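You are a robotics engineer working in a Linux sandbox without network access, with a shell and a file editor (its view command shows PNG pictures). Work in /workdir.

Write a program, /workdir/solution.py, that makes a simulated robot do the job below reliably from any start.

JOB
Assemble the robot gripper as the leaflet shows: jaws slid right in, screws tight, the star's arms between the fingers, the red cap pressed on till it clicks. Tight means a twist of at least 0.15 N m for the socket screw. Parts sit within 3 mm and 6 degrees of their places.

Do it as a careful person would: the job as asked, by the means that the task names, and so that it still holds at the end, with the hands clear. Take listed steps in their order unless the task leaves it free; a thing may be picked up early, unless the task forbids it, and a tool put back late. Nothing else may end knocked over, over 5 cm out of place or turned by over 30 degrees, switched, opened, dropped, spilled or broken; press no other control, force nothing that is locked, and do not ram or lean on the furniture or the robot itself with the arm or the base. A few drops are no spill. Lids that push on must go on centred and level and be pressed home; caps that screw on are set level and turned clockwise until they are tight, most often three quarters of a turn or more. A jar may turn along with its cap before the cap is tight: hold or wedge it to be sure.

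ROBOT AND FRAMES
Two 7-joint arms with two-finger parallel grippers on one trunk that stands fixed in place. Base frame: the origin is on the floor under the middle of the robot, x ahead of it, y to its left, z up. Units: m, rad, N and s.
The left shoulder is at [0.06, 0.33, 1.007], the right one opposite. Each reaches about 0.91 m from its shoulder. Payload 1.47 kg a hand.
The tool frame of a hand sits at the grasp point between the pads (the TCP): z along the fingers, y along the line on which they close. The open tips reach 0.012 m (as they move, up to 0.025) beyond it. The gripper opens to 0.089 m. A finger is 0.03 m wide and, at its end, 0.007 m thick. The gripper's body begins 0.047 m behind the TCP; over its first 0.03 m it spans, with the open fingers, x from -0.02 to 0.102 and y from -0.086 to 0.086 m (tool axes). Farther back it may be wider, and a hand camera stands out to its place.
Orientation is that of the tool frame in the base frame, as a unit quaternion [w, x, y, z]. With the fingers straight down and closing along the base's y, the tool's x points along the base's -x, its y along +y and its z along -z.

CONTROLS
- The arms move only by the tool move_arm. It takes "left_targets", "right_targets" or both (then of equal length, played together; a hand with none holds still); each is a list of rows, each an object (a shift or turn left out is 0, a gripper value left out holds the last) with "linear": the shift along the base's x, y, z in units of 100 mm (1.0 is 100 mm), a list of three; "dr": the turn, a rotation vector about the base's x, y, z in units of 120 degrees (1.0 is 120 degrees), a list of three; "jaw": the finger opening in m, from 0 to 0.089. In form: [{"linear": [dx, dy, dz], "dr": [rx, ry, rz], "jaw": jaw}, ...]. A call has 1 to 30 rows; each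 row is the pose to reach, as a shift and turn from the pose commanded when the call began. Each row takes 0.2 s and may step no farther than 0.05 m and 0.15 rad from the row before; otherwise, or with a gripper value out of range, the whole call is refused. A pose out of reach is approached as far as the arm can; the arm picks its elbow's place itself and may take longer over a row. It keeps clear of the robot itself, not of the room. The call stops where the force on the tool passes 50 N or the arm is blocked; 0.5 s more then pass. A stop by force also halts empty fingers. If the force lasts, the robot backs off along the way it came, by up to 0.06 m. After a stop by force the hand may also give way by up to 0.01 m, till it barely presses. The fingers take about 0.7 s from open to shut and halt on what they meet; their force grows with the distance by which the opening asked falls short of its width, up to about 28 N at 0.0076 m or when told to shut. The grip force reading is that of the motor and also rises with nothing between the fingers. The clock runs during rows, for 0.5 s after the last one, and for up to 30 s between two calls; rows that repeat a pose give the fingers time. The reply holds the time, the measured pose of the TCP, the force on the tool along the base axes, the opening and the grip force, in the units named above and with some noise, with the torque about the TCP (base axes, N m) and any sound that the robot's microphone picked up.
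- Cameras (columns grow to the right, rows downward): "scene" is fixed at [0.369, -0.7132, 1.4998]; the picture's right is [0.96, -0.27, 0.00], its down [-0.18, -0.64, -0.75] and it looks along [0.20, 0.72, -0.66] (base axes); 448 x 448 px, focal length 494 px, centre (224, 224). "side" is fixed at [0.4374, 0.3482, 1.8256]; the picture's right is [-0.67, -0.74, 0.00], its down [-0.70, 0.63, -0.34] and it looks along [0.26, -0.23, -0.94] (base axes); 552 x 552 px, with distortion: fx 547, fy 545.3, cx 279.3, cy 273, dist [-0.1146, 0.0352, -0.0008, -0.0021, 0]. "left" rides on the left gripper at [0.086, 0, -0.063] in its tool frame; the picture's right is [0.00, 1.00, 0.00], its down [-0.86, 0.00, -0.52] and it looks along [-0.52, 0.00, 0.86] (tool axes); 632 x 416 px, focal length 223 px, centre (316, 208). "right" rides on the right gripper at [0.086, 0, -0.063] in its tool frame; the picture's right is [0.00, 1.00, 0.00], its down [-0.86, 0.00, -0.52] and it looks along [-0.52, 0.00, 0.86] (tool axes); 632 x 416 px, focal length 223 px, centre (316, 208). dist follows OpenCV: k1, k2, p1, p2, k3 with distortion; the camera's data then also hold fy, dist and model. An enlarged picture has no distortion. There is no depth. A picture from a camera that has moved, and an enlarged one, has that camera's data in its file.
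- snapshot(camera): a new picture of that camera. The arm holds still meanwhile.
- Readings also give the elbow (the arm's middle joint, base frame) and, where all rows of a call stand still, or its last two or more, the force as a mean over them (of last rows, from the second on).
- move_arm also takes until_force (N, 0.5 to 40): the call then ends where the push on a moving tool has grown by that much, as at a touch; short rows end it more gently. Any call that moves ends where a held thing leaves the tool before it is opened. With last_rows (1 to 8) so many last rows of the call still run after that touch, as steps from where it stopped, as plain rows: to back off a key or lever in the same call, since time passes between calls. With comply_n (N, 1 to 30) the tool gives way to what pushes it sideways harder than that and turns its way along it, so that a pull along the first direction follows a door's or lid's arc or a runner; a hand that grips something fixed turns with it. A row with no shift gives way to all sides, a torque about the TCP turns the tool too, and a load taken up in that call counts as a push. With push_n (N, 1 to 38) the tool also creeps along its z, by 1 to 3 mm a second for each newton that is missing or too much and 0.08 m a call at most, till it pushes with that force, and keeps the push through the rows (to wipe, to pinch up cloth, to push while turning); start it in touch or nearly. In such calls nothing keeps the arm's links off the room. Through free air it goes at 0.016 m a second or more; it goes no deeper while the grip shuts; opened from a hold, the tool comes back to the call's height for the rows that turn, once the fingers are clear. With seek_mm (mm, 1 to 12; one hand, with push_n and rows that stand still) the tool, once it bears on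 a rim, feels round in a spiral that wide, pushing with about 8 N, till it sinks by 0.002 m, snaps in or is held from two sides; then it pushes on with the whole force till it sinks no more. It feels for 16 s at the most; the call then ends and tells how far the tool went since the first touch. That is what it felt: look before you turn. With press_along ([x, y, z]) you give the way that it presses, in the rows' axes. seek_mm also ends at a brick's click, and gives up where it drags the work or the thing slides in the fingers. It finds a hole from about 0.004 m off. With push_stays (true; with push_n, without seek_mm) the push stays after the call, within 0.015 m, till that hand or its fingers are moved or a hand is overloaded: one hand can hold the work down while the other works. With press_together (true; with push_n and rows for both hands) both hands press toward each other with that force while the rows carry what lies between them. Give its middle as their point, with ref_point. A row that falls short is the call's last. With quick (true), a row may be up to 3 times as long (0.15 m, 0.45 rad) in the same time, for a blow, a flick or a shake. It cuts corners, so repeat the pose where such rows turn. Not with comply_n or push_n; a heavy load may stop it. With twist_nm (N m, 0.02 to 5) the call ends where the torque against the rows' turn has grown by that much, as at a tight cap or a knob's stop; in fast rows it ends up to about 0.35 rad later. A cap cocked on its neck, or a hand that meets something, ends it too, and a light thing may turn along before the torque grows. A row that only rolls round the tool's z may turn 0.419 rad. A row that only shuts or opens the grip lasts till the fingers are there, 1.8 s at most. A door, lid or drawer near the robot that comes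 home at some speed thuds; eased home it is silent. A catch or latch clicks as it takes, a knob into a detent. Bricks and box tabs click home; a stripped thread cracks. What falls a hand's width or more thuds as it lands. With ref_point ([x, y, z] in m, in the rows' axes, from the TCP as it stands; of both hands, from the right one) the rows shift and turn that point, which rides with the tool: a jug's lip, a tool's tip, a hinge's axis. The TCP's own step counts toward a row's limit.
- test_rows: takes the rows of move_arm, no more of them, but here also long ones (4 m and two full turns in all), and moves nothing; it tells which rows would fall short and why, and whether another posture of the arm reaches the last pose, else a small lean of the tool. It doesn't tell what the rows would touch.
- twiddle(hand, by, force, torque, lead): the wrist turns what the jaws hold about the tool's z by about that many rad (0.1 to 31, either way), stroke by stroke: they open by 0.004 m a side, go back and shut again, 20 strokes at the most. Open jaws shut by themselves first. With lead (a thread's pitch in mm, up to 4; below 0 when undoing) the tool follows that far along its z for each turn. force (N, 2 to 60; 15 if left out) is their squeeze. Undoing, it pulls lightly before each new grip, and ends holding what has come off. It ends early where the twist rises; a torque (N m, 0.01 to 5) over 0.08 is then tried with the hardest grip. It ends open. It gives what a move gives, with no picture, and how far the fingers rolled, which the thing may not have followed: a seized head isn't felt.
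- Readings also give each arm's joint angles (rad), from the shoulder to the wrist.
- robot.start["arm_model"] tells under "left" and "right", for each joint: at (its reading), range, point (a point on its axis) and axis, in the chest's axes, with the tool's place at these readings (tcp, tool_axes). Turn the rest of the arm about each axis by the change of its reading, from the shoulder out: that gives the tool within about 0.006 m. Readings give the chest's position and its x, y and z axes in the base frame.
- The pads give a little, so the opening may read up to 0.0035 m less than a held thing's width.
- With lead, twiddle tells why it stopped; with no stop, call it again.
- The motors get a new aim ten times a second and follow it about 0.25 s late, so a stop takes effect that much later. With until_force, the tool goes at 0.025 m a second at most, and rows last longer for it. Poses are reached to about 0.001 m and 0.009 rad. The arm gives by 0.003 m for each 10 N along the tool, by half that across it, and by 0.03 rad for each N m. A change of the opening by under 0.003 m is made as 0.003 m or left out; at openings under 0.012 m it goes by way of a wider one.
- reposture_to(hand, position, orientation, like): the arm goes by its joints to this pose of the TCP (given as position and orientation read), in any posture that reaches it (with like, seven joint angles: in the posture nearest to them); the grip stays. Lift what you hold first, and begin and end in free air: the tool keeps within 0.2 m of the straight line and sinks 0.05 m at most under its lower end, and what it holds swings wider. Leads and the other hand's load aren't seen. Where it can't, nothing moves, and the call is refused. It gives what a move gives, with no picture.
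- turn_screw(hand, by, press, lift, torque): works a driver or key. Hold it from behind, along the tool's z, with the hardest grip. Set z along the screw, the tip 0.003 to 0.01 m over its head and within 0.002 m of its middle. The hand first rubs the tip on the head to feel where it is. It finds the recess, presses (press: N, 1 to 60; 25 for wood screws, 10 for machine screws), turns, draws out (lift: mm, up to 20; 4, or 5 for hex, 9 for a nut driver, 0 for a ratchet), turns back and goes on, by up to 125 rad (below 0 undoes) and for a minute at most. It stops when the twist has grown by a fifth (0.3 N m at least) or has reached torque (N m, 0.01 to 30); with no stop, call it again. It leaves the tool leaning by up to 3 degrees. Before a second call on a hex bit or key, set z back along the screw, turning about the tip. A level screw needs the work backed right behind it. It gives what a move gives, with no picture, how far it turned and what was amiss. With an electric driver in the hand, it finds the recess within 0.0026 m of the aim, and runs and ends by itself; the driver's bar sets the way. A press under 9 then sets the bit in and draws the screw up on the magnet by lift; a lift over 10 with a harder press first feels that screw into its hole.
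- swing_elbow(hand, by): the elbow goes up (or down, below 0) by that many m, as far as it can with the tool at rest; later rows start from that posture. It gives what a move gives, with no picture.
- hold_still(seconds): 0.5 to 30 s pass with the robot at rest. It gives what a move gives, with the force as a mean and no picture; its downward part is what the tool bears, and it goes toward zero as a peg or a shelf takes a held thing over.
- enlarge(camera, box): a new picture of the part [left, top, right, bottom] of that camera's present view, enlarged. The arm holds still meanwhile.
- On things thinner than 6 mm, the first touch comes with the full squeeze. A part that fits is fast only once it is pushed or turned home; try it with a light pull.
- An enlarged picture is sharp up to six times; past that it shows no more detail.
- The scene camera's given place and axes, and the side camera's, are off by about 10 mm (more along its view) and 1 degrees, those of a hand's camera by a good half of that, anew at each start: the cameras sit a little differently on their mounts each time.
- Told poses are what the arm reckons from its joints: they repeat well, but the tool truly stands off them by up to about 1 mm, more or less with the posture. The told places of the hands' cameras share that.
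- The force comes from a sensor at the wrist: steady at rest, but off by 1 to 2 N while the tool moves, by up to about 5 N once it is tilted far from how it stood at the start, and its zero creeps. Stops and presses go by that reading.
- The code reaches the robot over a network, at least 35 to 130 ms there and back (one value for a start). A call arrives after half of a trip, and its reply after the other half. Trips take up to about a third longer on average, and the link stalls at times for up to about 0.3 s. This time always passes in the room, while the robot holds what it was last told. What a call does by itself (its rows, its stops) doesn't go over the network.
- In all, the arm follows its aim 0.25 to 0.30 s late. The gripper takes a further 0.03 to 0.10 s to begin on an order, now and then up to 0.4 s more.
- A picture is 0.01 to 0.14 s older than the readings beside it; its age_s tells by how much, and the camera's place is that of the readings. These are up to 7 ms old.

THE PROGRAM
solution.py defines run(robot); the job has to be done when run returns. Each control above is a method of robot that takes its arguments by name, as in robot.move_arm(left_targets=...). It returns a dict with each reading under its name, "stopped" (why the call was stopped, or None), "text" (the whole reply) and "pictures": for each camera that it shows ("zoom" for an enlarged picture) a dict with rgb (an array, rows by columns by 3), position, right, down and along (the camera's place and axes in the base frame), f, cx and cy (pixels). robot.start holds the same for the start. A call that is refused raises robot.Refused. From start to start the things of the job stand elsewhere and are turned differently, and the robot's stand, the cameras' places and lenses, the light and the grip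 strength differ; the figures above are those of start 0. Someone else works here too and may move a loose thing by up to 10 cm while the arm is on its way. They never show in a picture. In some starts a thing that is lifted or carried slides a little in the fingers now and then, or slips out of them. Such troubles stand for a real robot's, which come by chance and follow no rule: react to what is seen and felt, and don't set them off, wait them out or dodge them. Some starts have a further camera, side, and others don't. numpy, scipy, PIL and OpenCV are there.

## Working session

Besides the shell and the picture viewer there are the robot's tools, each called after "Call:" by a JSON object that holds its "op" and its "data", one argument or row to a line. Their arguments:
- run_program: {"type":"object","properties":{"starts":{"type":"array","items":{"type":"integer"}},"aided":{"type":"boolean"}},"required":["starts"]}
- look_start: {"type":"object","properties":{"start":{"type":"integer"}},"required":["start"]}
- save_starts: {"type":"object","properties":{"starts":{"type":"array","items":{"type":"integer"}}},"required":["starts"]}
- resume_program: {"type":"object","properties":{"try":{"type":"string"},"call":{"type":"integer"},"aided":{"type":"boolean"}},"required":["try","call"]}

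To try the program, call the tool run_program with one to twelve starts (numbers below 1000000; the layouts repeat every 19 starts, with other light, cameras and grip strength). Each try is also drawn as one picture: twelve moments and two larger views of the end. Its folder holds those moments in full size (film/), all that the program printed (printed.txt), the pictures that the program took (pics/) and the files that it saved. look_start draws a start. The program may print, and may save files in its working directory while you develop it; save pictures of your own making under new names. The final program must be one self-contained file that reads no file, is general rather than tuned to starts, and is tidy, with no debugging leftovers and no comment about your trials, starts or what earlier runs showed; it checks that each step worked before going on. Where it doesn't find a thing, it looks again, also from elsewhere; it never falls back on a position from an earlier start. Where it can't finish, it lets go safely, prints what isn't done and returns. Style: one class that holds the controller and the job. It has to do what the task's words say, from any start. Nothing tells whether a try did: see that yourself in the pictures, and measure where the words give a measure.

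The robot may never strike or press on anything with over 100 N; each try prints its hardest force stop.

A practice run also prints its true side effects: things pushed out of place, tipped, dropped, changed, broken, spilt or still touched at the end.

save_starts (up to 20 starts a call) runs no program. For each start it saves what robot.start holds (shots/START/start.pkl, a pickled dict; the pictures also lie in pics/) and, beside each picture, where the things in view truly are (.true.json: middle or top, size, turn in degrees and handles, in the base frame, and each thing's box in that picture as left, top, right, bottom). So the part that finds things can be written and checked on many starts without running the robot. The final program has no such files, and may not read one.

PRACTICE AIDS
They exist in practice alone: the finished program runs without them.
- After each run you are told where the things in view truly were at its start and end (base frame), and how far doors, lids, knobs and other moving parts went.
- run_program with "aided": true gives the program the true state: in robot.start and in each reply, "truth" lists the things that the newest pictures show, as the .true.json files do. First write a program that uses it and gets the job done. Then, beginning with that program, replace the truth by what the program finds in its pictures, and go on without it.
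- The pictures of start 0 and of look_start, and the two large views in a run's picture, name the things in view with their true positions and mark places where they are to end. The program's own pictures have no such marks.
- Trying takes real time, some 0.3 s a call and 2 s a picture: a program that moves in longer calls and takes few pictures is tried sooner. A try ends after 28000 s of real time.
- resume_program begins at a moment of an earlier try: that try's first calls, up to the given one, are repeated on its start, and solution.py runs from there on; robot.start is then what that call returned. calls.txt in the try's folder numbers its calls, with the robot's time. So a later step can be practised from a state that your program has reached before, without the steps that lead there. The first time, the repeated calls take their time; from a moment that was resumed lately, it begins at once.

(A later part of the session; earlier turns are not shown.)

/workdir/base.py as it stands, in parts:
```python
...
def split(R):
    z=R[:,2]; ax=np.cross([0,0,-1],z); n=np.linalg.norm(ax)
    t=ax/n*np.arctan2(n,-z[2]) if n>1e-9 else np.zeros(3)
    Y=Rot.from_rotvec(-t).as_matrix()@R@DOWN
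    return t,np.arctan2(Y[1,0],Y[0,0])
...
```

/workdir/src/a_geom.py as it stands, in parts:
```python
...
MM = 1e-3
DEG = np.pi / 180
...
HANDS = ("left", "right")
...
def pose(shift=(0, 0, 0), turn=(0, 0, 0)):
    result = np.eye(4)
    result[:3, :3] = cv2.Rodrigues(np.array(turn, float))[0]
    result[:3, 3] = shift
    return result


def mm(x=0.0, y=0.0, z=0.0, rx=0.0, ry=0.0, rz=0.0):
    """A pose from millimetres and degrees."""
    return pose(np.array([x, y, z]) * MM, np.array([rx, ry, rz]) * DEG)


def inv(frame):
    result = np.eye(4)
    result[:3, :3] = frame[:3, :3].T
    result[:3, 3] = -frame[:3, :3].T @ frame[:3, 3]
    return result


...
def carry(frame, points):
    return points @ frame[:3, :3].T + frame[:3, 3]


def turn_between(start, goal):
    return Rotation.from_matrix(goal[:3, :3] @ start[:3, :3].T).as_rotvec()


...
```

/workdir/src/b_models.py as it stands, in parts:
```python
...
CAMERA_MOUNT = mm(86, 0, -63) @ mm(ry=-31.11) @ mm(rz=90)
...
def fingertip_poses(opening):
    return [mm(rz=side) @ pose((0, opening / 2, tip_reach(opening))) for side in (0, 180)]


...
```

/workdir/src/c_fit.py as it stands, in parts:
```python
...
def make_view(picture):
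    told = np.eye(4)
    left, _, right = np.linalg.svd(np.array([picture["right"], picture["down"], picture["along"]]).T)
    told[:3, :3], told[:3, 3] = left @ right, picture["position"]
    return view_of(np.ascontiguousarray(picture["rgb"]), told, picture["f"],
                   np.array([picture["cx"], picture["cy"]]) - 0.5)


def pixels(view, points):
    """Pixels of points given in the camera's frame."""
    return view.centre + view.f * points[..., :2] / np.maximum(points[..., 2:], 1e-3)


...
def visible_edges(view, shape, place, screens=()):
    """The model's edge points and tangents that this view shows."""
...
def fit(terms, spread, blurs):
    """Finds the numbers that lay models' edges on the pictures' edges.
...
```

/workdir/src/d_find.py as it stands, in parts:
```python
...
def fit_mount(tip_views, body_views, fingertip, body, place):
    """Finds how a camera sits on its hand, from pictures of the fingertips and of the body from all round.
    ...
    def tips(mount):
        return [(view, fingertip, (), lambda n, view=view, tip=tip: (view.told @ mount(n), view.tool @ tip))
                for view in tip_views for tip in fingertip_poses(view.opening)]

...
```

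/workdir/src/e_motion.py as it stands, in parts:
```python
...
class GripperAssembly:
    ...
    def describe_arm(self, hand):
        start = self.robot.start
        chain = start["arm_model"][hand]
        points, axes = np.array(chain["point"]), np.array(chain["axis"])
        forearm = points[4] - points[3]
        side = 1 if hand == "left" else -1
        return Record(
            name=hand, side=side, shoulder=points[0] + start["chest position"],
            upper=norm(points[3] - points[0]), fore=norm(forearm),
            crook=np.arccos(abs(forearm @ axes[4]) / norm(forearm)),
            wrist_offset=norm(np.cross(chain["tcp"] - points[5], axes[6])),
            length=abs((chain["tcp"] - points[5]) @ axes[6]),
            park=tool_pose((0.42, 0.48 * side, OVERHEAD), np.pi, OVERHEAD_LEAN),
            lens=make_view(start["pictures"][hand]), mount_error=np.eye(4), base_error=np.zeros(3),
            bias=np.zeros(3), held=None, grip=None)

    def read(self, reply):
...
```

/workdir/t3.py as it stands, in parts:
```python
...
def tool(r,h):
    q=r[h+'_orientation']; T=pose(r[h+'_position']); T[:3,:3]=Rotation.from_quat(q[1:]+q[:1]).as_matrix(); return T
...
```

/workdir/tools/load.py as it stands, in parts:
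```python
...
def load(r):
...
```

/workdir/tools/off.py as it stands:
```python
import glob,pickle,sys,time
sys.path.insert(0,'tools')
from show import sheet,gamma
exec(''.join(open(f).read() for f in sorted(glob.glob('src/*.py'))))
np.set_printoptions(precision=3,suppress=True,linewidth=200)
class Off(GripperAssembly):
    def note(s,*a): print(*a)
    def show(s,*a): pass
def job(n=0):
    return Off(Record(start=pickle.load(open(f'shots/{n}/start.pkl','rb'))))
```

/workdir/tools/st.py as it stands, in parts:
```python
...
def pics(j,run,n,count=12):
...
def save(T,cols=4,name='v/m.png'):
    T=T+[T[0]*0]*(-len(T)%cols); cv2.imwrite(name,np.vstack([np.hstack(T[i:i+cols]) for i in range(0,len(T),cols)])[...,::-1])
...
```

Call:
{"op": "run_program", "data": {
  "starts": [0,1,3,4,6,7,10,11,12,14,15,16]
}}

```text
start 0: the program ran to its end; ended at 3467 s after 1526 calls; force stops 0; side effects: none; picture: runs/022_start0/film.png
truly, at the start (base frame, m): bronze guide sleeve middle [0.858, 0.381, 0.752], turned 159.0 degrees; piston middle [0.586, 0.166, 0.796], turned 48.0 degrees; blue chip cover middle [0.808, 0.148, 0.748], turned -140.0 degrees; black base jaw middle [0.505, 0.173, 0.755], turned -1.0 degrees; dowel pin middle [0.686, -0.154, 0.751], turned 35.0 degrees; aluminium finger middle [0.678, 0.248, 0.771], turned -7.0 degrees; black base jaw middle [0.485, 0.232, 0.755], turned 133.0 degrees; dowel pin middle [0.443, -0.107, 0.751], turned 35.0 degrees; aluminium finger middle [0.739, 0.216, 0.771], turned 106.0 degrees; black base jaw middle [0.527, 0.331, 0.755], turned -100.0 degrees; dowel pin middle [0.496, -0.056, 0.751], turned 56.0 degrees; aluminium finger middle [0.631, 0.308, 0.771], turned -158.0 degrees;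 brass pusher star middle [0.657, -0.287, 0.747], turned 142.0 degrees; socket screw middle [0.565, -0.155, 0.758], turned -90.0 degrees; socket screw middle [0.565, -0.195, 0.758], turned -90.0 degrees; socket screw middle [0.565, -0.235, 0.758], turned -90.0 degrees
truly, at the end (base frame, m): bronze guide sleeve middle [0.66, 0.05, 0.792], turned -141.0 degrees; piston middle [0.659, 0.051, 0.835], turned 33.0 degrees; blue chip cover middle [0.659, 0.051, 0.832], turned -171.0 degrees; black base jaw middle [0.641, 0.017, 0.821], turned -120.0 degrees; dowel pin middle [0.712, 0.05, 0.836], turned -40.0 degrees; aluminium finger middle [0.638, 0.012, 0.868], turned -120.0 degrees; black base jaw middle [0.639, 0.085, 0.821], turned 121.0 degrees; dowel pin middle [0.634, 0.005, 0.836], turned 65.0 degrees; aluminium finger middle [0.703, 0.05, 0.868], turned -1.0 degrees; black base jaw middle [0.698, 0.05, 0.821], turned -1.0 degrees; dowel pin middle [0.632, 0.097, 0.836], turned 87.0 degrees; aluminium finger middle [0.636, 0.089, 0.868], turned 116.0 degrees; brass pusher star middle [0.657, -0.287, 0.747], turned 142.0 degrees; socket screw middle [0.643, 0.021, 0.844], turned -75.0 degrees; socket screw middle [0.642, 0.081, 0.844], turned -51.0 degrees; socket screw middle [0.693, 0.05, 0.844], turned -133.0 degrees
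Setback: the jaw slipped out of the fingers
Setback: the finger slipped out of the fingers
Setback: the key does not go in
Setback: the screw slipped out of the fingers
Setback: the key does not go in
Not done: set the jaw right, put the key in place, put the star in place, put the cap in place

start 1: the program ran to its end; ended at 2206 s after 898 calls; force stops 0; side effects: none; picture: runs/022_start1/film.png
truly, at the start (base frame, m): bronze guide sleeve middle [0.789, 0.152, 0.752], turned 42.0 degrees; piston middle [0.703, 0.369, 0.796], turned -75.0 degrees; blue chip cover middle [0.511, -0.112, 0.748], turned -59.0 degrees; black base jaw middle [0.489, 0.099, 0.755], turned -37.0 degrees; dowel pin middle [0.658, 0.035, 0.751], turned 79.0 degrees; aluminium finger middle [0.532, 0.03, 0.771], turned 8.0 degrees; black base jaw middle [0.489, 0.223, 0.755], turned 88.0 degrees; dowel pin middle [0.665, -0.154, 0.751], turned 120.0 degrees; aluminium finger middle [0.62, 0.135, 0.771], turned 106.0 degrees; black base jaw middle [0.55, 0.347, 0.755], turned -133.0 degrees; dowel pin middle [0.752, -0.228, 0.751], turned -33.0 degrees; aluminium finger middle [0.721, 0.259, 0.771], turned -113.0 degrees; brass pusher star middle [0.657, -0.404, 0.747], turned -93.0 degrees; socket screw middle [0.565, -0.255, 0.758], turned -90.0 degrees; socket screw middle [0.565, -0.295, 0.758], turned -90.0 degrees; socket screw middle [0.565, -0.335, 0.758], turned -90.0 degrees
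truly, at the end (base frame, m): bronze guide sleeve middle [0.66, -0.05, 0.792], turned -8.0 degrees; piston middle [0.66, -0.05, 0.835], turned -160.0 degrees; blue chip cover middle [0.66, -0.05, 0.832], turned 157.0 degrees; black base jaw middle [0.641, -0.083, 0.821], turned -121.0 degrees; dowel pin middle [0.715, -0.051, 0.836], turned 177.0 degrees; aluminium finger middle [0.638, -0.087, 0.868], turned -118.0 degrees; black base jaw middle [0.7, -0.05, 0.821], turned -1.0 degrees; dowel pin middle [0.633, -0.095, 0.836], turned -157.0 degrees; aluminium finger middle [0.706, -0.05, 0.868], turned -1.0 degrees; black base jaw middle [0.64, -0.016, 0.821], turned 119.0 degrees; dowel pin middle [0.633, -0.003, 0.836], turned -35.0 degrees; aluminium finger middle [0.638, -0.011, 0.868], turned 119.0 degrees; brass pusher star middle [0.648, -0.049, 0.875], turned -91.0 degrees; socket screw middle [0.643, -0.079, 0.844], turned 43.0 degrees; socket screw middle [0.695, -0.05, 0.844], turned -18.0 degrees; socket screw middle [0.643, -0.02, 0.844], turned -71.0 degrees
The gripper is assembled.

start 3: the program did not end by itself; ended at 521 s after 198 calls; force stops 0; side effects: none; picture: runs/022_start3/film.png
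truly, at the start (base frame, m): bronze guide sleeve middle [0.394, 0.439, 0.752], turned -46.0 degrees; piston middle [0.675, 0.042, 0.796], turned 99.0 degrees; blue chip cover middle [0.356, 0.081, 0.748], turned 110.0 degrees; black base jaw middle [0.369, 0.156, 0.755], turned -156.0 degrees; dowel pin middle [0.389, -0.339, 0.745], turned 2.0 degrees; aluminium finger middle [0.618, 0.148, 0.771], turned -164.0 degrees; black base jaw middle [0.395, 0.223, 0.755], turned 118.0 degrees; dowel pin middle [0.529, -0.265, 0.751], turned -93.0 degrees; aluminium finger middle [0.593, 0.256, 0.771], turned 141.0 degrees; black base jaw middle [0.37, 0.306, 0.755], turned -119.0 degrees; dowel pin middle [0.375, 0.02, 0.751], turned -103.0 degrees; aluminium finger middle [0.484, 0.336, 0.771], turned -132.0 degrees; brass pusher star middle [0.49, -0.358, 0.747], turned -94.0 degrees; socket screw middle [0.415, -0.205, 0.758], turned -90.0 degrees; socket screw middle [0.415, -0.245, 0.758], turned -90.0 degrees; socket screw middle [0.415, -0.285, 0.758], turned -90.0 degrees
truly, at the end (base frame, m): bronze guide sleeve middle [0.51, 0.0, 0.792], turned -78.0 degrees; piston middle [0.511, 0.001, 0.835], turned 59.0 degrees; blue chip cover middle [0.511, 0.001, 0.832], turned 123.0 degrees; black base jaw middle [0.491, -0.033, 0.821], turned -120.0 degrees; dowel pin middle [0.389, -0.339, 0.745], turned 2.0 degrees; aluminium finger middle [0.618, 0.148, 0.771], turned -164.0 degrees; black base jaw middle [0.549, 0.0, 0.821], turned 0.0 degrees; dowel pin middle [0.529, -0.265, 0.751], turned -93.0 degrees; aluminium finger middle [0.593, 0.256, 0.771], turned 141.0 degrees; black base jaw middle [0.491, 0.034, 0.821], turned 120.0 degrees; dowel pin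 middle [0.375, 0.02, 0.751], turned -103.0 degrees; aluminium finger middle [0.484, 0.336, 0.771], turned -132.0 degrees; brass pusher star middle [0.49, -0.358, 0.747], turned -94.0 degrees; socket screw middle [0.415, -0.205, 0.758], turned -90.0 degrees; socket screw middle [0.415, -0.245, 0.758], turned -90.0 degrees; socket screw middle [0.415, -0.285, 0.758], turned -90.0 degrees

start 4: the program did not end by itself; ended at 450 s after 187 calls; force stops 0; side effects: none; picture: runs/022_start4/film.png
truly, at the start (base frame, m): bronze guide sleeve middle [0.757, 0.412, 0.752], turned -26.0 degrees; piston middle [0.831, 0.175, 0.796], turned -164.0 degrees; blue chip cover middle [0.565, 0.072, 0.748], turned 90.0 degrees; black base jaw middle [0.615, 0.221, 0.755], turned -30.0 degrees; dowel pin middle [0.736, -0.34, 0.751], turned -102.0 degrees; aluminium finger middle [0.73, 0.183, 0.771], turned 121.0 degrees; black base jaw middle [0.552, 0.295, 0.755], turned 107.0 degrees; dowel pin middle [0.739, -0.171, 0.751], turned -67.0 degrees; aluminium finger middle [0.773, 0.312, 0.771], turned -162.0 degrees; black base jaw middle [0.57, 0.415, 0.755], turned -126.0 degrees; dowel pin middle [0.492, 0.089, 0.751], turned 72.0 degrees; aluminium finger middle [0.718, 0.301, 0.771], turned -105.0 degrees; brass pusher star middle [0.714, -0.322, 0.747], turned -56.0 degrees; socket screw middle [0.615, -0.155, 0.758], turned -90.0 degrees; socket screw middle [0.615, -0.195, 0.758], turned -90.0 degrees; socket screw middle [0.615, -0.235, 0.758], turned -90.0 degrees
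truly, at the end (base frame, m): bronze guide sleeve middle [0.711, 0.05, 0.792], turned -147.0 degrees; piston middle [0.711, 0.05, 0.835], turned 140.0 degrees; blue chip cover middle [0.565, 0.072, 0.748], turned 90.0 degrees; black base jaw middle [0.691, 0.017, 0.821], turned -120.0 degrees; dowel pin middle [0.736, -0.34, 0.751], turned -102.0 degrees; aluminium finger middle [0.73, 0.183, 0.771], turned 121.0 degrees; black base jaw middle [0.744, 0.052, 0.84], turned 0.0 degrees; dowel pin middle [0.739, -0.171, 0.751], turned -67.0 degrees; aluminium finger middle [0.773, 0.312, 0.771], turned -162.0 degrees; black base jaw middle [0.691, 0.083, 0.821], turned 120.0 degrees; dowel pin middle [0.492, 0.089, 0.751], turned 72.0 degrees; aluminium finger middle [0.718, 0.301, 0.771], turned -105.0 degrees; brass pusher star middle [0.714, -0.322, 0.747], turned -56.0 degrees; socket screw middle [0.615, -0.155, 0.758], turned -90.0 degrees; socket screw middle [0.615, -0.195, 0.758], turned -90.0 degrees; socket screw middle [0.615, -0.235, 0.758], turned -90.0 degrees

start 6: the simulator could not run this start; take another

start 7: the program did not end by itself; ended at 102 s after 53 calls; force stops 0; side effects: none; picture: runs/022_start7/film.png
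truly, at the start (base frame, m): bronze guide sleeve middle [0.581, -0.009, 0.752], turned 73.0 degrees; piston middle [0.828, 0.218, 0.796], turned 16.0 degrees; blue chip cover middle [0.84, 0.05, 0.748], turned -2.0 degrees; black base jaw middle [0.596, 0.126, 0.755], turned -10.0 degrees; dowel pin middle [0.538, -0.309, 0.751], turned -124.0 degrees; aluminium finger middle [0.729, 0.123, 0.771], turned 11.0 degrees; black base jaw middle [0.59, 0.204, 0.755], turned 143.0 degrees; dowel pin middle [0.497, -0.101, 0.751], turned 97.0 degrees; aluminium finger middle [0.746, 0.232, 0.771], turned 100.0 degrees; black base jaw middle [0.626, 0.299, 0.755], turned -105.0 degrees; dowel pin middle [0.76, -0.296, 0.751], turned -64.0 degrees; aluminium finger middle [0.71, 0.339, 0.771], turned -120.0 degrees; brass pusher star middle [0.701, -0.406, 0.747], turned -92.0 degrees; socket screw middle [0.615, -0.255, 0.758], turned -90.0 degrees; socket screw middle [0.615, -0.295, 0.758], turned -90.0 degrees; socket screw middle [0.615, -0.335, 0.758], turned -90.0 degrees
truly, at the end (base frame, m): bronze guide sleeve middle [0.581, -0.009, 0.752], turned 73.0 degrees; piston middle [0.828, 0.218, 0.796], turned 16.0 degrees; blue chip cover middle [0.84, 0.05, 0.748], turned -2.0 degrees; black base jaw middle [0.596, 0.126, 0.755], turned -10.0 degrees; dowel pin middle [0.538, -0.309, 0.751], turned -124.0 degrees; aluminium finger middle [0.729, 0.123, 0.771], turned 11.0 degrees; black base jaw middle [0.59, 0.204, 0.755], turned 143.0 degrees; dowel pin middle [0.497, -0.101, 0.751], turned 97.0 degrees; aluminium finger middle [0.746, 0.232, 0.771], turned 100.0 degrees; black base jaw middle [0.626, 0.299, 0.755], turned -105.0 degrees; dowel pin middle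 [0.76, -0.296, 0.751], turned -64.0 degrees; aluminium finger middle [0.71, 0.339, 0.771], turned -120.0 degrees; brass pusher star middle [0.701, -0.406, 0.747], turned -92.0 degrees; socket screw middle [0.615, -0.255, 0.758], turned -90.0 degrees; socket screw middle [0.615, -0.295, 0.758], turned -90.0 degrees; socket screw middle [0.615, -0.335, 0.758], turned -90.0 degrees

start 10: the program ran to its end; ended at 3035 s after 1186 calls; force stops 0; side effects: none; picture: runs/022_start10/film.png
truly, at the start (base frame, m): bronze guide sleeve middle [0.745, 0.148, 0.752], turned 53.0 degrees; piston middle [0.635, 0.007, 0.796], turned 59.0 degrees; blue chip cover middle [0.361, -0.355, 0.748], turned -81.0 degrees; black base jaw middle [0.43, 0.019, 0.755], turned -24.0 degrees; dowel pin middle [0.587, -0.592, 0.751], turned -105.0 degrees; aluminium finger middle [0.507, 0.061, 0.771], turned 35.0 degrees; black base jaw middle [0.423, 0.115, 0.755], turned 84.0 degrees; dowel pin middle [0.581, -0.322, 0.751], turned 114.0 degrees; aluminium finger middle [0.612, 0.12, 0.771], turned -12.0 degrees; black base jaw middle [0.433, 0.198, 0.755], turned -133.0 degrees; dowel pin middle [0.434, -0.155, 0.751], turned -62.0 degrees; aluminium finger middle [0.635, 0.226, 0.771], turned -48.0 degrees; brass pusher star middle [0.57, -0.546, 0.747], turned -94.0 degrees; socket screw middle [0.465, -0.355, 0.758], turned -90.0 degrees; socket screw middle [0.465, -0.395, 0.758], turned -90.0 degrees; socket screw middle [0.465, -0.435, 0.758], turned -90.0 degrees
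truly, at the end (base frame, m): bronze guide sleeve middle [0.559, -0.15, 0.792], turned 30.0 degrees; piston middle [0.56, -0.15, 0.835], turned 46.0 degrees; blue chip cover middle [0.56, -0.15, 0.832], turned -18.0 degrees; black base jaw middle [0.54, -0.116, 0.821], turned 119.0 degrees; dowel pin middle [0.612, -0.15, 0.836], turned -57.0 degrees; aluminium finger middle [0.538, -0.189, 0.868], turned -120.0 degrees; black base jaw middle [0.598, -0.15, 0.821], turned 0.0 degrees; dowel pin middle [0.533, -0.196, 0.836], turned 123.0 degrees; aluminium finger middle [0.604, -0.151, 0.868], turned 1.0 degrees; black base jaw middle [0.54, -0.183, 0.821], turned -119.0 degrees; dowel pin middle [0.533, -0.104, 0.836], turned 28.0 degrees; aluminium finger middle [0.538, -0.112, 0.868], turned 119.0 degrees; brass pusher star middle [0.547, -0.15, 0.875], turned -91.0 degrees; socket screw middle [0.593, -0.15, 0.844], turned -4.0 degrees; socket screw middle [0.543, -0.121, 0.844], turned -49.0 degrees; socket screw middle [0.543, -0.179, 0.844], turned 64.0 degrees
Setback: the finger slipped out of the fingers
Setback: no screw is in sight and within reach
Setback: the screw slipped out of the fingers
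Setback: the star sits askew in the fingers
Setback: the star slipped out of the fingers
The gripper is assembled.

start 11: the program did not end by itself; ended at 932 s after 337 calls; force stops 0; side effects: none; picture: runs/022_start11/film.png
truly, at the start (base frame, m): bronze guide sleeve middle [0.59, 0.179, 0.752], turned -99.0 degrees; piston middle [0.54, 0.035, 0.796], turned 142.0 degrees; blue chip cover middle [0.765, 0.163, 0.748], turned -103.0 degrees; black base jaw middle [0.596, 0.243, 0.755], turned -6.0 degrees; dowel pin middle [0.535, -0.089, 0.751], turned -134.0 degrees; aluminium finger middle [0.68, 0.247, 0.771], turned 31.0 degrees; black base jaw middle [0.492, 0.232, 0.755], turned 87.0 degrees; dowel pin middle [0.464, -0.129, 0.751], turned 62.0 degrees; aluminium finger middle [0.766, 0.272, 0.771], turned 84.0 degrees; black base jaw middle [0.527, 0.307, 0.755], turned -107.0 degrees; dowel pin middle [0.759, -0.079, 0.751], turned 153.0 degrees; aluminium finger middle [0.692, 0.429, 0.771], turned -101.0 degrees; brass pusher star middle [0.653, -0.29, 0.747], turned -10.0 degrees; socket screw middle [0.55, -0.135, 0.758], turned -71.0 degrees; socket screw middle [0.565, -0.195, 0.758], turned -90.0 degrees; socket screw middle [0.565, -0.235, 0.758], turned -90.0 degrees
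truly, at the end (base frame, m): bronze guide sleeve middle [0.66, 0.049, 0.792], turned -117.0 degrees; piston middle [0.66, 0.049, 0.835], turned 147.0 degrees; blue chip cover middle [0.66, 0.048, 0.832], turned -134.0 degrees; black base jaw middle [0.64, 0.016, 0.821], turned -120.0 degrees; dowel pin middle [0.634, 0.095, 0.836], turned -109.0 degrees; aluminium finger middle [0.684, 0.295, 0.752], turned -26.0 degrees; black base jaw middle [0.698, 0.049, 0.821], turned 0.0 degrees; dowel pin middle [0.633, 0.003, 0.836], turned 92.0 degrees; aluminium finger middle [0.637, 0.011, 0.868], turned -120.0 degrees; black base jaw middle [0.641, 0.083, 0.821], turned 120.0 degrees; dowel pin middle [0.713, 0.049, 0.836], turned -177.0 degrees; aluminium finger middle [0.639, 0.087, 0.868], turned 119.0 degrees; brass pusher star middle [0.653, -0.29, 0.747], turned -10.0 degrees; socket screw middle [0.55, -0.135, 0.758], turned -71.0 degrees; socket screw middle [0.565, -0.195, 0.758], turned -90.0 degrees; socket screw middle [0.565, -0.235, 0.758], turned -90.0 degrees
Setback: the finger slipped out of the fingers

start 12: the program did not end by itself; ended at 110 s after 53 calls; force stops 0; side effects: none; picture: runs/022_start12/film.png
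truly, at the start (base frame, m): bronze guide sleeve middle [0.743, 0.316, 0.752], turned 122.0 degrees; piston middle [0.699, 0.148, 0.796], turned -111.0 degrees; blue chip cover middle [0.721, 0.008, 0.748], turned 130.0 degrees; black base jaw middle [0.482, 0.055, 0.755], turned 3.0 degrees; dowel pin middle [0.555, 0.052, 0.751], turned -32.0 degrees; aluminium finger middle [0.623, 0.153, 0.771], turned 24.0 degrees; black base jaw middle [0.5, 0.118, 0.755], turned 147.0 degrees; dowel pin middle [0.669, -0.324, 0.751], turned -125.0 degrees; aluminium finger middle [0.645, 0.084, 0.771], turned 148.0 degrees; black base jaw middle [0.537, 0.257, 0.755], turned -85.0 degrees; dowel pin middle [0.622, -0.117, 0.763], turned -81.0 degrees; aluminium finger middle [0.615, 0.28, 0.771], turned 10.0 degrees; brass pusher star middle [0.599, -0.432, 0.747], turned -121.0 degrees; socket screw middle [0.515, -0.255, 0.758], turned -90.0 degrees; socket screw middle [0.515, -0.295, 0.758], turned -90.0 degrees; socket screw middle [0.515, -0.335, 0.758], turned -90.0 degrees
truly, at the end (base frame, m): bronze guide sleeve middle [0.743, 0.316, 0.752], turned 122.0 degrees; piston middle [0.699, 0.148, 0.796], turned -111.0 degrees; blue chip cover middle [0.721, 0.008, 0.748], turned 130.0 degrees; black base jaw middle [0.482, 0.055, 0.755], turned 3.0 degrees; dowel pin middle [0.555, 0.052, 0.751], turned -32.0 degrees; aluminium finger middle [0.623, 0.153, 0.771], turned 24.0 degrees; black base jaw middle [0.5, 0.118, 0.755], turned 147.0 degrees; dowel pin middle [0.669, -0.324, 0.751], turned -125.0 degrees; aluminium finger middle [0.645, 0.084, 0.771], turned 148.0 degrees; black base jaw middle [0.537, 0.257, 0.755], turned -85.0 degrees; dowel pin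 middle [0.622, -0.117, 0.763], turned -81.0 degrees; aluminium finger middle [0.615, 0.28, 0.771], turned 10.0 degrees; brass pusher star middle [0.599, -0.432, 0.747], turned -121.0 degrees; socket screw middle [0.515, -0.255, 0.758], turned -90.0 degrees; socket screw middle [0.515, -0.295, 0.758], turned -90.0 degrees; socket screw middle [0.515, -0.335, 0.758], turned -90.0 degrees

start 14: the program ran to its end; ended at 569 s after 211 calls; force stops 0; side effects: none; picture: runs/022_start14/film.png
truly, at the start (base frame, m): bronze guide sleeve middle [0.541, 0.222, 0.752], turned 73.0 degrees; piston middle [0.702, 0.216, 0.796], turned 27.0 degrees; blue chip cover middle [0.815, -0.148, 0.748], turned -43.0 degrees; black base jaw middle [0.576, 0.012, 0.755], turned 35.0 degrees; dowel pin middle [0.486, 0.034, 0.751], turned 140.0 degrees; aluminium finger middle [0.614, 0.103, 0.771], turned 19.0 degrees; black base jaw middle [0.519, 0.114, 0.755], turned 148.0 degrees; dowel pin middle [0.777, -0.28, 0.751], turned 135.0 degrees; aluminium finger middle [0.678, 0.131, 0.771], turned 115.0 degrees; black base jaw middle [0.535, 0.297, 0.755], turned -101.0 degrees; dowel pin middle [0.501, -0.362, 0.751], turned 131.0 degrees; aluminium finger middle [0.775, 0.254, 0.771], turned -102.0 degrees; brass pusher star middle [0.703, -0.495, 0.747], turned -105.0 degrees; socket screw middle [0.565, -0.305, 0.758], turned -90.0 degrees; socket screw middle [0.565, -0.345, 0.758], turned -90.0 degrees; socket screw middle [0.565, -0.385, 0.758], turned -90.0 degrees
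truly, at the end (base frame, m): bronze guide sleeve middle [0.541, 0.222, 0.752], turned 73.0 degrees; piston middle [0.702, 0.216, 0.796], turned 27.0 degrees; blue chip cover middle [0.815, -0.148, 0.748], turned -43.0 degrees; black base jaw middle [0.576, 0.012, 0.755], turned 35.0 degrees; dowel pin middle [0.486, 0.034, 0.751], turned 140.0 degrees; aluminium finger middle [0.614, 0.103, 0.771], turned 19.0 degrees; black base jaw middle [0.519, 0.114, 0.755], turned 148.0 degrees; dowel pin middle [0.777, -0.28, 0.751], turned 135.0 degrees; aluminium finger middle [0.678, 0.131, 0.771], turned 115.0 degrees; black base jaw middle [0.535, 0.297, 0.755], turned -101.0 degrees; dowel pin middle [0.501, -0.362, 0.751], turned 131.0 degrees; aluminium finger middle [0.775, 0.254, 0.771], turned -102.0 degrees; brass pusher star middle [0.703, -0.495, 0.747], turned -105.0 degrees; socket screw middle [0.565, -0.305, 0.758], turned -90.0 degrees; socket screw middle [0.565, -0.345, 0.758], turned -90.0 degrees; socket screw middle [0.565, -0.385, 0.758], turned -90.0 degrees
Setback: the left camera could not be calibrated
Setback: the left camera could not be calibrated
Setback: the left camera could not be calibrated
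Setback: the left camera could not be calibrated
Setback: the left camera could not be calibrated
Setback: the left camera could not be calibrated
Not done: put the sleeve in place, put the piston in place, put the jaw in place, put the cover in place, put the dowel in place, put the finger in place, put the screw in place, put the key in place, tighten the screws, put the star in place, put the cap in place, check the assembly

start 15: the simulator could not run this start; take another

start 16: the program did not end by itself; ended at 106 s after 53 calls; force stops 0; side effects: none; picture: runs/022_start16/film.png
truly, at the start (base frame, m): bronze guide sleeve middle [0.388, 0.252, 0.752], turned 164.0 degrees; piston middle [0.441, -0.041, 0.796], turned 68.0 degrees; blue chip cover middle [0.51, -0.499, 0.748], turned 2.0 degrees; black base jaw middle [0.477, 0.022, 0.755], turned -13.0 degrees; dowel pin middle [0.635, -0.412, 0.751], turned 41.0 degrees; aluminium finger middle [0.547, -0.014, 0.771], turned -34.0 degrees; black base jaw middle [0.46, 0.119, 0.755], turned 151.0 degrees; dowel pin middle [0.565, -0.405, 0.751], turned 78.0 degrees; aluminium finger middle [0.633, 0.021, 0.771], turned 88.0 degrees; black base jaw middle [0.558, 0.264, 0.755], turned -152.0 degrees; dowel pin middle [0.446, -0.482, 0.751], turned 142.0 degrees; aluminium finger middle [0.547, 0.15, 0.771], turned 135.0 degrees; brass pusher star middle [0.619, -0.543, 0.747], turned -101.0 degrees; socket screw middle [0.465, -0.355, 0.758], turned -90.0 degrees; socket screw middle [0.465, -0.395, 0.758], turned -90.0 degrees; socket screw middle [0.465, -0.435, 0.758], turned -90.0 degrees
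truly, at the end (base frame, m): bronze guide sleeve middle [0.388, 0.252, 0.752], turned 164.0 degrees; piston middle [0.441, -0.041, 0.796], turned 68.0 degrees; blue chip cover middle [0.51, -0.499, 0.748], turned 2.0 degrees; black base jaw middle [0.477, 0.022, 0.755], turned -13.0 degrees; dowel pin middle [0.635, -0.412, 0.751], turned 41.0 degrees; aluminium finger middle [0.547, -0.014, 0.771], turned -34.0 degrees; black base jaw middle [0.46, 0.119, 0.755], turned 151.0 degrees; dowel pin middle [0.565, -0.405, 0.751], turned 78.0 degrees; aluminium finger middle [0.633, 0.021, 0.771], turned 88.0 degrees; black base jaw middle [0.558, 0.264, 0.755], turned -152.0 degrees; dowel pin middle [0.446, -0.482, 0.751], turned 142.0 degrees; aluminium finger middle [0.547, 0.15, 0.771], turned 135.0 degrees; brass pusher star middle [0.619, -0.543, 0.747], turned -101.0 degrees; socket screw middle [0.465, -0.355, 0.758], turned -90.0 degrees; socket screw middle [0.465, -0.395, 0.758], turned -90.0 degrees; socket screw middle [0.465, -0.435, 0.758], turned -90.0 degrees
```

```bash
cd /workdir; free -m; cat /sys/fs/cgroup/memory.max /sys/fs/cgroup/memory.events /sys/fs/cgroup/memory.peak 2>/dev/null; for s in 3 4 7 11 12 16; do echo "-- $s"; tail -n 2 runs/022_start$s/out.txt | cut -c1-150; tail -n 2 runs/022_start$s/printed.txt; done; dmesg 2>/dev/null | tail -5; df -h /workdir | tail -1
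```

```text
               total        used        free      shared  buff/cache   available
Mem:            3984         380        2708          13        1126        3604
Swap:              0           0           0
-- 3
521s #198   locate cover [0.25 0.55 -0.17 0.00 -0.00 0.00] 0.72 
521s #198 CHECK step 05:45:12
-- 4
450s #187   plan pass 0.0050 6990 0 inf
450s #187   plan pass 0.0025 6990 0 inf
-- 7
102s #53 found holder 0.77 0.77 [0.815 -0.327 0.741] 1.00
102s #53 found key 0.90 0.90 [0.814 -0.327 0.745] 1.00
-- 11
931s #337   plan pass 0.0050 5140 0 inf
931s #337   plan pass 0.0025 5140 0 inf
Setback: the finger slipped out of the fingers
-- 12
110s #53 found star 0.96 0.96 [0.612 -0.439 0.740] 1.00
110s #53 found piston 0.70 0.70 [0.700 0.147 0.740] 1.00
-- 16
106s #53 found dowel 0.64 0.64 [0.636 -0.413 0.740] 1.00
106s #53 CHECK step 05:35:21
/dev/vda        252G  5.5G   76G   7% /
```

```bash
cd /workdir && head -12 runs/022_start14/out.txt | cut -c1-200; grep -h mount runs/02[12]_start{0,1,2,3,4,5,7,10,11,12,16}/out.txt 2>/dev/null| cut -c1-140
```

```text
13s #6 body [0.654 -0.097 0.720] 0.67
32s #15 mount left [1.1 -1.4 -17.4] [0.659 -0.100 0.737] [0.55 0.07 0.65 0.69 0.63 0.68]
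54s #25 mount left [1.0 -0.7 -18.1] [0.659 -0.100 0.738] [0.57 0.09 0.66 0.66 0.66 0.69]
77s #35 mount left [4.1 -1.2 -17.1] [0.659 -0.100 0.737] [0.06 0.56 0.69 0.63 0.61 0.67]
77s #35 SETBACK the left camera could not be calibrated 
86s #41 body [0.654 -0.096 0.720] 0.67
104s #50 mount left [4.2 -1.4 -17.2] [0.659 -0.100 0.737] [0.06 0.58 0.69 0.70 0.64 0.65]
126s #60 mount left [1.2 -0.8 -18.0] [0.659 -0.100 0.738] [0.58 0.09 0.67 0.65 0.59 0.68]
149s #70 mount left [4.0 -0.6 -18.1] [0.659 -0.100 0.738] [0.08 0.60 0.71 0.67 0.61 0.64]
149s #70 SETBACK the left camera could not be calibrated 
158s #76 body [0.654 -0.097 0.721] 0.66
185s #85 mount left [4.3 -1.4 -17.3] [0.659 -0.100 0.737] [0.06 0.58 0.67 0.66 0.64 0.67]
32s #15 mount left [0.6 -5.0 5.6] [0.659 0.050 0.738] [0.67 0.69 0.63 0.64 0.63 0.65]
62s #27 mount right [4.0 0.1 -5.8] [0.660 0.050 0.740] [0.73 0.75 0.68 0.67 0.69 0.73]
34s #15 mount left [0.6 -5.0 5.6] [0.659 0.050 0.738] [0.67 0.67 0.62 0.62 0.58 0.61]
64s #27 mount right [3.9 0.1 -5.8] [0.660 0.050 0.740] [0.71 0.74 0.71 0.70 0.68 0.72]
32s #15 mount left [4.8 -1.3 2.1] [0.660 -0.049 0.738] [0.74 0.70 0.69 0.73 0.72 0.71]
59s #27 mount right [-1.7 -3.1 2.5] [0.660 -0.050 0.741] [0.69 0.64 0.69 0.64 0.66 0.64]
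31s #15 mount left [-4.1 -6.2 3.9] [0.611 -0.100 0.739] [0.71 0.68 0.66 0.69 0.66 0.69]
58s #27 mount right [0.9 -0.9 5.0] [0.610 -0.100 0.741] [0.73 0.67 0.67 0.66 0.69 0.70]
33s #15 mount left [-1.1 3.2 -0.8] [0.511 -0.000 0.738] [0.71 0.72 0.68 0.69 0.69 0.72]
63s #27 mount right [-3.1 0.7 8.4] [0.510 -0.001 0.741] [0.69 0.71 0.67 0.69 0.71 0.70]
33s #15 mount left [-1.1 3.3 -0.8] [0.511 -0.000 0.738] [0.71 0.72 0.67 0.70 0.69 0.72]
63s #27 mount right [-3.1 0.7 8.4] [0.510 -0.001 0.741] [0.71 0.70 0.70 0.69 0.68 0.70]
33s #15 mount left [-2.2 -4.5 -0.3] [0.709 0.051 0.738] [0.72 0.71 0.62 0.67 0.68 0.69]
60s #27 mount right [-0.1 1.0 -1.0] [0.710 0.050 0.740] [0.75 0.75 0.71 0.68 0.67 0.70]
33s #15 mount left [-0.3 7.6 -8.8] [0.458 -0.000 0.738] [0.68 0.72 0.69 0.70 0.68 0.72]
63s #27 mount right [-3.0 -1.7 -3.9] [0.460 0.000 0.740] [0.73 0.70 0.68 0.70 0.68 0.68]
31s #15 mount left [-0.6 1.5 -4.5] [0.709 -0.052 0.739] [0.73 0.70 0.69 0.70 0.64 0.66]
58s #27 mount right [5.6 -2.6 1.5] [0.709 -0.050 0.740] [0.71 0.64 0.64 0.65 0.65 0.63]
35s #15 mount left [6.8 1.4 8.0] [0.560 -0.151 0.739] [0.73 0.72 0.69 0.72 0.72 0.73]
61s #27 mount right [-0.3 2.0 4.9] [0.560 -0.151 0.741] [0.71 0.67 0.63 0.64 0.66 0.66]
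32s #15 mount left [-0.0 -4.7 3.2] [0.658 0.050 0.739] [0.70 0.76 0.67 0.72 0.69 0.70]
62s #27 mount right [-0.5 -6.8 2.2] [0.660 0.050 0.740] [0.77 0.72 0.67 0.68 0.68 0.68]
33s #15 mount left [0.6 1.3 2.2] [0.610 -0.052 0.739] [0.71 0.71 0.66 0.65 0.66 0.71]
63s #27 mount right [-3.7 -1.6 2.2] [0.610 -0.049 0.741] [0.71 0.67 0.68 0.68 0.66 0.68]
33s #15 mount left [-1.0 -2.5 -10.2] [0.560 -0.151 0.739] [0.71 0.73 0.68 0.66 0.68 0.73]
61s #27 mount right [-0.0 -1.5 3.6] [0.560 -0.151 0.740] [0.70 0.71 0.62 0.61 0.68 0.66]
```

```bash
cd /workdir && cat > /tmp/q.py <<'EOF'
exec(open('tools/st.py').read())
j=job(14); V=pics(j,'022_start14',15,5); print([v.n for v in V],[v.opening for v in V]); tips=[V[2]]; tips[0].screens=[]; views=V[:2]+V[3:]
m,p,mt=fit_mount(tips,views,j.models['fingertip'],j.models['body'],pose((.654,-.097,.72))); print(m[:3,3]/MM,turn_between(np.eye(4),m)/DEG,mt)
v=tips[0]; im=(255*(v.rgb/255.)**.6).astype(np.uint8); a=im.copy()
for t in fingertip_poses(v.opening):
    pl=v.tool@t
    for x,y in pixels(v,carry(inv(v.camera)@pl,visible_edges(v,j.models['fingertip'],pl)[0])): cv2.circle(im,(int(x),int(y)),1,(255,0,255),-1)
save([a,im],2)
EOF
python3 /tmp/q.py; grep -o "^## [0-9]* \|left_gripper_width: [0-9.]*" runs/022_start14/replies.txt | head -24 | tr '\n' ' '
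```

```text
[8, 10, 11, 13, 15] [0.0294, 0.0294, 0.0294, 0.0294, 0.0294]
[  1.092  -1.397 -17.375] [0.16  0.501 0.418] [0.549 0.071 0.645 0.691 0.633 0.68 ]
## 1  left_gripper_width: 0.089 ## 2  left_gripper_width: 0.0294 ## 3  left_gripper_width: 0.0294 ## 4  left_gripper_width: 0.0294 ## 5  left_gripper_width: 0.0294 ## 7  left_gripper_width: 0.0294 ## 9  left_gripper_width: 0.0294 ## 12  left_gripper_width: 0.0294 ## 14  left_gripper_width: 0.0294 ## 16  left_gripper_width: 0.0294 ## 17  left_gripper_width: 0.0294 ## 19  left_gripper_width: 0.0294 
```

View /workdir/v/m.png

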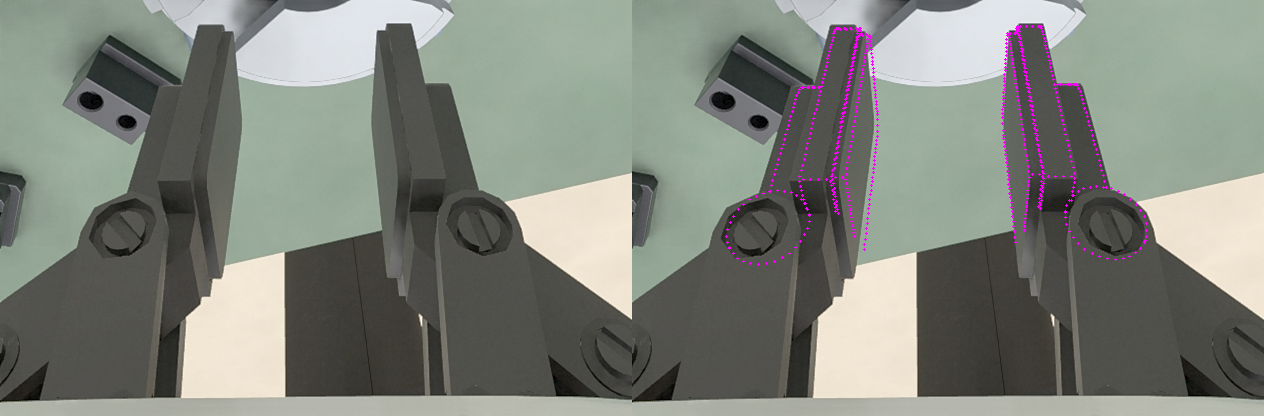

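```bash
cd /workdir && cat > /tmp/q.py <<'EOF'
exec(open('tools/st.py').read())
j=job(14); V=pics(j,'022_start14',15,5); v=V[2]; v.screens=[]; print(v.f,v.centre,j.arms['left'].lens.f,j.arms['left'].lens.size)
for z in range(-24,10,4):
  for x in (2.5,):
    first=mm(x,-1,z)
    terms=[(v,j.models['fingertip'],(),lambda n,tip=tip:(v.told@first@pose(n[:3],n[3:6]),v.tool@tip)) for tip in fingertip_poses(v.opening)]
    n,m=fit(terms,np.repeat((10*MM,1.5*DEG),3),(2.5,1.5,.8,.4,.2)); print(z,n[:3]/MM+(x,-1,z),n[3:]/DEG,m[:,0]/(m[:,1]+5))
s=j.robot.start
for h in HANDS:
    print(h,inv(j.arms[h].tool@CAMERA_MOUNT)@make_view(s['pictures'][h]).told)
EOF
python3 /tmp/q.py
```

```text
603.5 [316.9 -57.2] 223.4 [632 416]
-24 [  2.254   0.42  -13.161] [0.299 0.204 0.425] [0.728 0.734]
-20 [  2.254   0.418 -13.159] [0.298 0.204 0.425] [0.726 0.733]
-16 [  2.253   0.412 -13.157] [0.294 0.205 0.425] [0.728 0.734]
-12 [  2.253   0.41  -13.155] [0.293 0.205 0.425] [0.728 0.734]
-8 [  2.253   0.408 -13.153] [0.291 0.205 0.425] [0.728 0.734]
-4 [  2.253   0.405 -13.152] [0.29  0.205 0.425] [0.728 0.734]
0 [  2.252   0.402 -13.149] [0.288 0.205 0.425] [0.728 0.734]
4 [  2.242   0.334 -13.129] [0.247 0.205 0.411] [0.727 0.736]
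8 [  2.316  -2.551 -10.605] [-0.631  0.152  0.346] [0.535 0.512]
left [[ 1.    -0.    -0.003  0.001]
 [ 0.     1.     0.002 -0.001]
 [ 0.003 -0.002  1.     0.006]
 [ 0.     0.     0.     1.   ]]
right [[ 1.    -0.001 -0.002  0.   ]
 [ 0.001  1.     0.001  0.   ]
 [ 0.002 -0.001  1.    -0.001]
 [ 0.     0.     0.     1.   ]]
```

```bash
cd /workdir && cat > /tmp/q.py <<'EOF'
exec(open('tools/st.py').read())
for n in sorted(int(x) for x in os.listdir('shots')):
    s=pickle.load(open(f'shots/{n}/start.pkl','rb')); o=[]
    for h in HANDS:
        w,x,y,z=s[h+'_orientation']; t=pose(s[h+'_position'],Rotation.from_quat([x,y,z,w]).as_rotvec()); e=inv(t@CAMERA_MOUNT)@make_view(s['pictures'][h]).told
        o+=[(e[:3,3]/MM).round(1),(turn_between(np.eye(4),e)/DEG).round(2),s['pictures'][h]['f']]
    print(n,*o)
j=job(14); V=pics(j,'022_start14',35,14)
R={}
for l in open('runs/022_start14/replies.txt'):
    R[int(l.split()[1])]=[eval(re.search('left_'+k+r': (\[.*?\])',l)[1]) for k in ('position','orientation')]
for v in V:
    p,(w,x,y,z)=R[max(i for i in R if i<v.n)]; t=pose(p,Rotation.from_quat([x,y,z,w]).as_rotvec()); e=inv(t@CAMERA_MOUNT)@v.told; print(v.n,(e[:3,3]/MM).round(1),(turn_between(np.eye(4),e)/DEG).round(2),((v.tool-t)[:3,3]/MM).round(1))
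EOF
python3 /tmp/q.py
```

```text
0 [0.7 0.2 0.6] [0.07 0.04 0.02] 223.4 [-0.2  0.2 -0.2] [ 0.03  0.07 -0.02] 223.4
1 [1.  0.2 0.7] [-0.1  -0.01  0.05] 223.4 [-0.5  0.6 -0.6] [-0.03  0.01  0.03] 223.4
2 [0.6 0.7 0.6] [-0.05 -0.03 -0.11] 223.4 [-0.4  0.5 -0.7] [-0.02 -0.01 -0.08] 223.4
3 [-0.4  0.6  1.2] [0.05 0.01 0.03] 223.4 [-0.5  0.1 -0.7] [ 0.01  0.03 -0.02] 223.4
4 [ 1.  -0.7  0.4] [ 0.04  0.06 -0.02] 223.4 [ 0.2  0.5 -0.9] [0.05 0.06 0.1 ] 223.4
5 [-0.3 -1.6 -0.2] [0.04 0.   0.01] 223.4 [ 0.3  0.2 -0.7] [-0.    0.01  0.  ] 223.4
6 [ 0.9 -1.   0.1] [-0.04 -0.08 -0.03] 223.4 [ 0.1  0.4 -0.6] [-0.11 -0.11 -0.04] 223.4
7 [-1.2 -0.3  0.5] [ 0.08 -0.02  0.05] 223.4 [-0.1 -0.2 -1. ] [ 0.11 -0.03  0.05] 223.4
8 [-0.3 -1.3  0.1] [0.05 0.01 0.07] 223.4 [ 0.2 -0.1 -0.9] [-0.04  0.06  0.07] 223.4
9 [-1.3 -0.9  0.3] [-0.08 -0.03 -0.03] 223.4 [ 0.4  0.1 -1.2] [-0.   -0.04 -0.  ] 223.4
10 [-1.2 -0.2  0.7] [-0.02 -0.08 -0.08] 223.4 [ 0.2 -0.3 -0.9] [-0.07 -0.09 -0.05] 223.4
11 [ 0.4 -1.2  0.3] [0.04 0.01 0.02] 223.4 [ 0.1  0.2 -0.7] [-0.   -0.   -0.02] 223.4
12 [-0.5  0.1  1. ] [-0.01 -0.07 -0.03] 223.4 [-0.1 -0.1 -0.8] [-0.   -0.   -0.04] 223.4
13 [ 1.  -0.1  3.6] [ 0.   -0.04 -0.04] 223.4 [-0.2  0.5 -0.8] [0.03 0.04 0.03] 223.4
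14 [ 0.5 -1.1  5.7] [-0.09 -0.18  0.  ] 223.4 [ 0.1  0.3 -0.6] [-0.08 -0.14  0.05] 223.4
15 [ 0.7 -0.7  0.2] [ 0.07 -0.14 -0.06] 223.4 [ 0.2  0.2 -0.6] [ 0.02 -0.1   0.08] 223.4
16 [-0.8 -0.9  0.2] [-0.1   0.03 -0.03] 223.4 [ 0.1  0.7 -0.7] [-0.02  0.02  0.01] 223.4
17 [ 0.4 -1.4  0. ] [-0.06  0.05 -0.06] 223.4 [ 0.2  0.3 -1. ] [ 0.05  0.05 -0.04] 223.4
18 [-0.5  0.5  0.8] [-0.08  0.01  0.12] 223.4 [-0.5  0.2 -0.9] [-0.05  0.06  0.01] 223.4
10 [-0.5  0.3  6.6] [-0.04  0.01  0.16] [-2.8  1.  -5.9]
11 [-0.5  0.3  6.6] [-0.04  0.01  0.16] [-2.8  1.  -5.9]
13 [0.9 0.4 6.5] [ 0.14 -0.08  0.07] [ 0.2  3.1 -5.9]
15 [ 1.5 -1.2  5.9] [-0.12 -0.21  0.  ] [ 2.7  0.9 -5.4]
18 [-1.2 -0.3  6.1] [-0.16  0.04  0.15] [-2.4 -1.9 -5.4]
20 [-0.2  0.6  6.8] [-0.02  0.06  0.21] [-2.7  1.8 -6. ]
21 [-0.2  0.7  6.8] [-0.02  0.06  0.21] [-2.8  1.8 -6. ]
23 [1.3 0.3 6.3] [ 0.09 -0.2   0.06] [ 1.   3.1 -5.6]
25 [ 1.  -1.6  5.5] [-0.19 -0.18  0.07] [ 2.4 -0.1 -5. ]
28 [-1.3 -1.1  5.5] [-0.16  0.13  0.08] [-0.8 -2.3 -5. ]
30 [-0.9  0.3  6.4] [-0.03  0.02  0.18] [-3.   0.3 -5.7]
31 [-0.9  0.3  6.4] [-0.03  0.02  0.18] [-3.   0.3 -5.7]
33 [0.6 0.8 6.7] [ 0.08 -0.08  0.15] [-0.7  3.4 -5.9]
35 [ 1.3 -0.7  5.7] [ 0.02 -0.24  0.02] [ 2.4  1.3 -5.2]
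```

```bash
cd /workdir && sed -i 's/022_start1/022_start16/g' tools/mem.py; OMP_NUM_THREADS=1 python3 tools/mem.py
```

```text
import rss 125 peak 126 traced [0, 0] cpu 1.0
job rss 213 peak 212 traced [84, 87] cpu 3.1
views rss 300 peak 300 traced [169, 173] cpu 3.3
survey 197317 cells rss 397 peak 397 traced [223, 273] cpu 5.0
rack rss 489 peak 491 traced [307, 345] cpu 12.6
holder rss 514 peak 514 traced [324, 362] cpu 15.7
key rss 514 peak 514 traced [325, 362] cpu 17.2
star rss 514 peak 514 traced [325, 363] cpu 19.3
piston rss 514 peak 514 traced [325, 363] cpu 19.7
finger rss 514 peak 514 traced [325, 363] cpu 23.4
jaw rss 514 peak 514 traced [326, 363] cpu 29.8
sleeve rss 514 peak 514 traced [326, 363] cpu 30.2
cover rss 514 peak 514 traced [326, 363] cpu 30.6
cap rss 514 peak 514 traced [326, 363] cpu 31.0
screw rss 514 peak 514 traced [326, 364] cpu 34.0
dowel rss 514 peak 514 traced [326, 364] cpu 35.8
strangers rss 514 peak 514 traced [326, 337] cpu 35.9
  plan pass 0.005 1534 1 3.6655282296817657
plan sleeve rss 495 peak 758 traced [327, 602] cpu 40.2
  plan pass 0.005 6990 1 0.9533639073327026
plan jaw rss 513 peak 758 traced [332, 381] cpu 48.0
```

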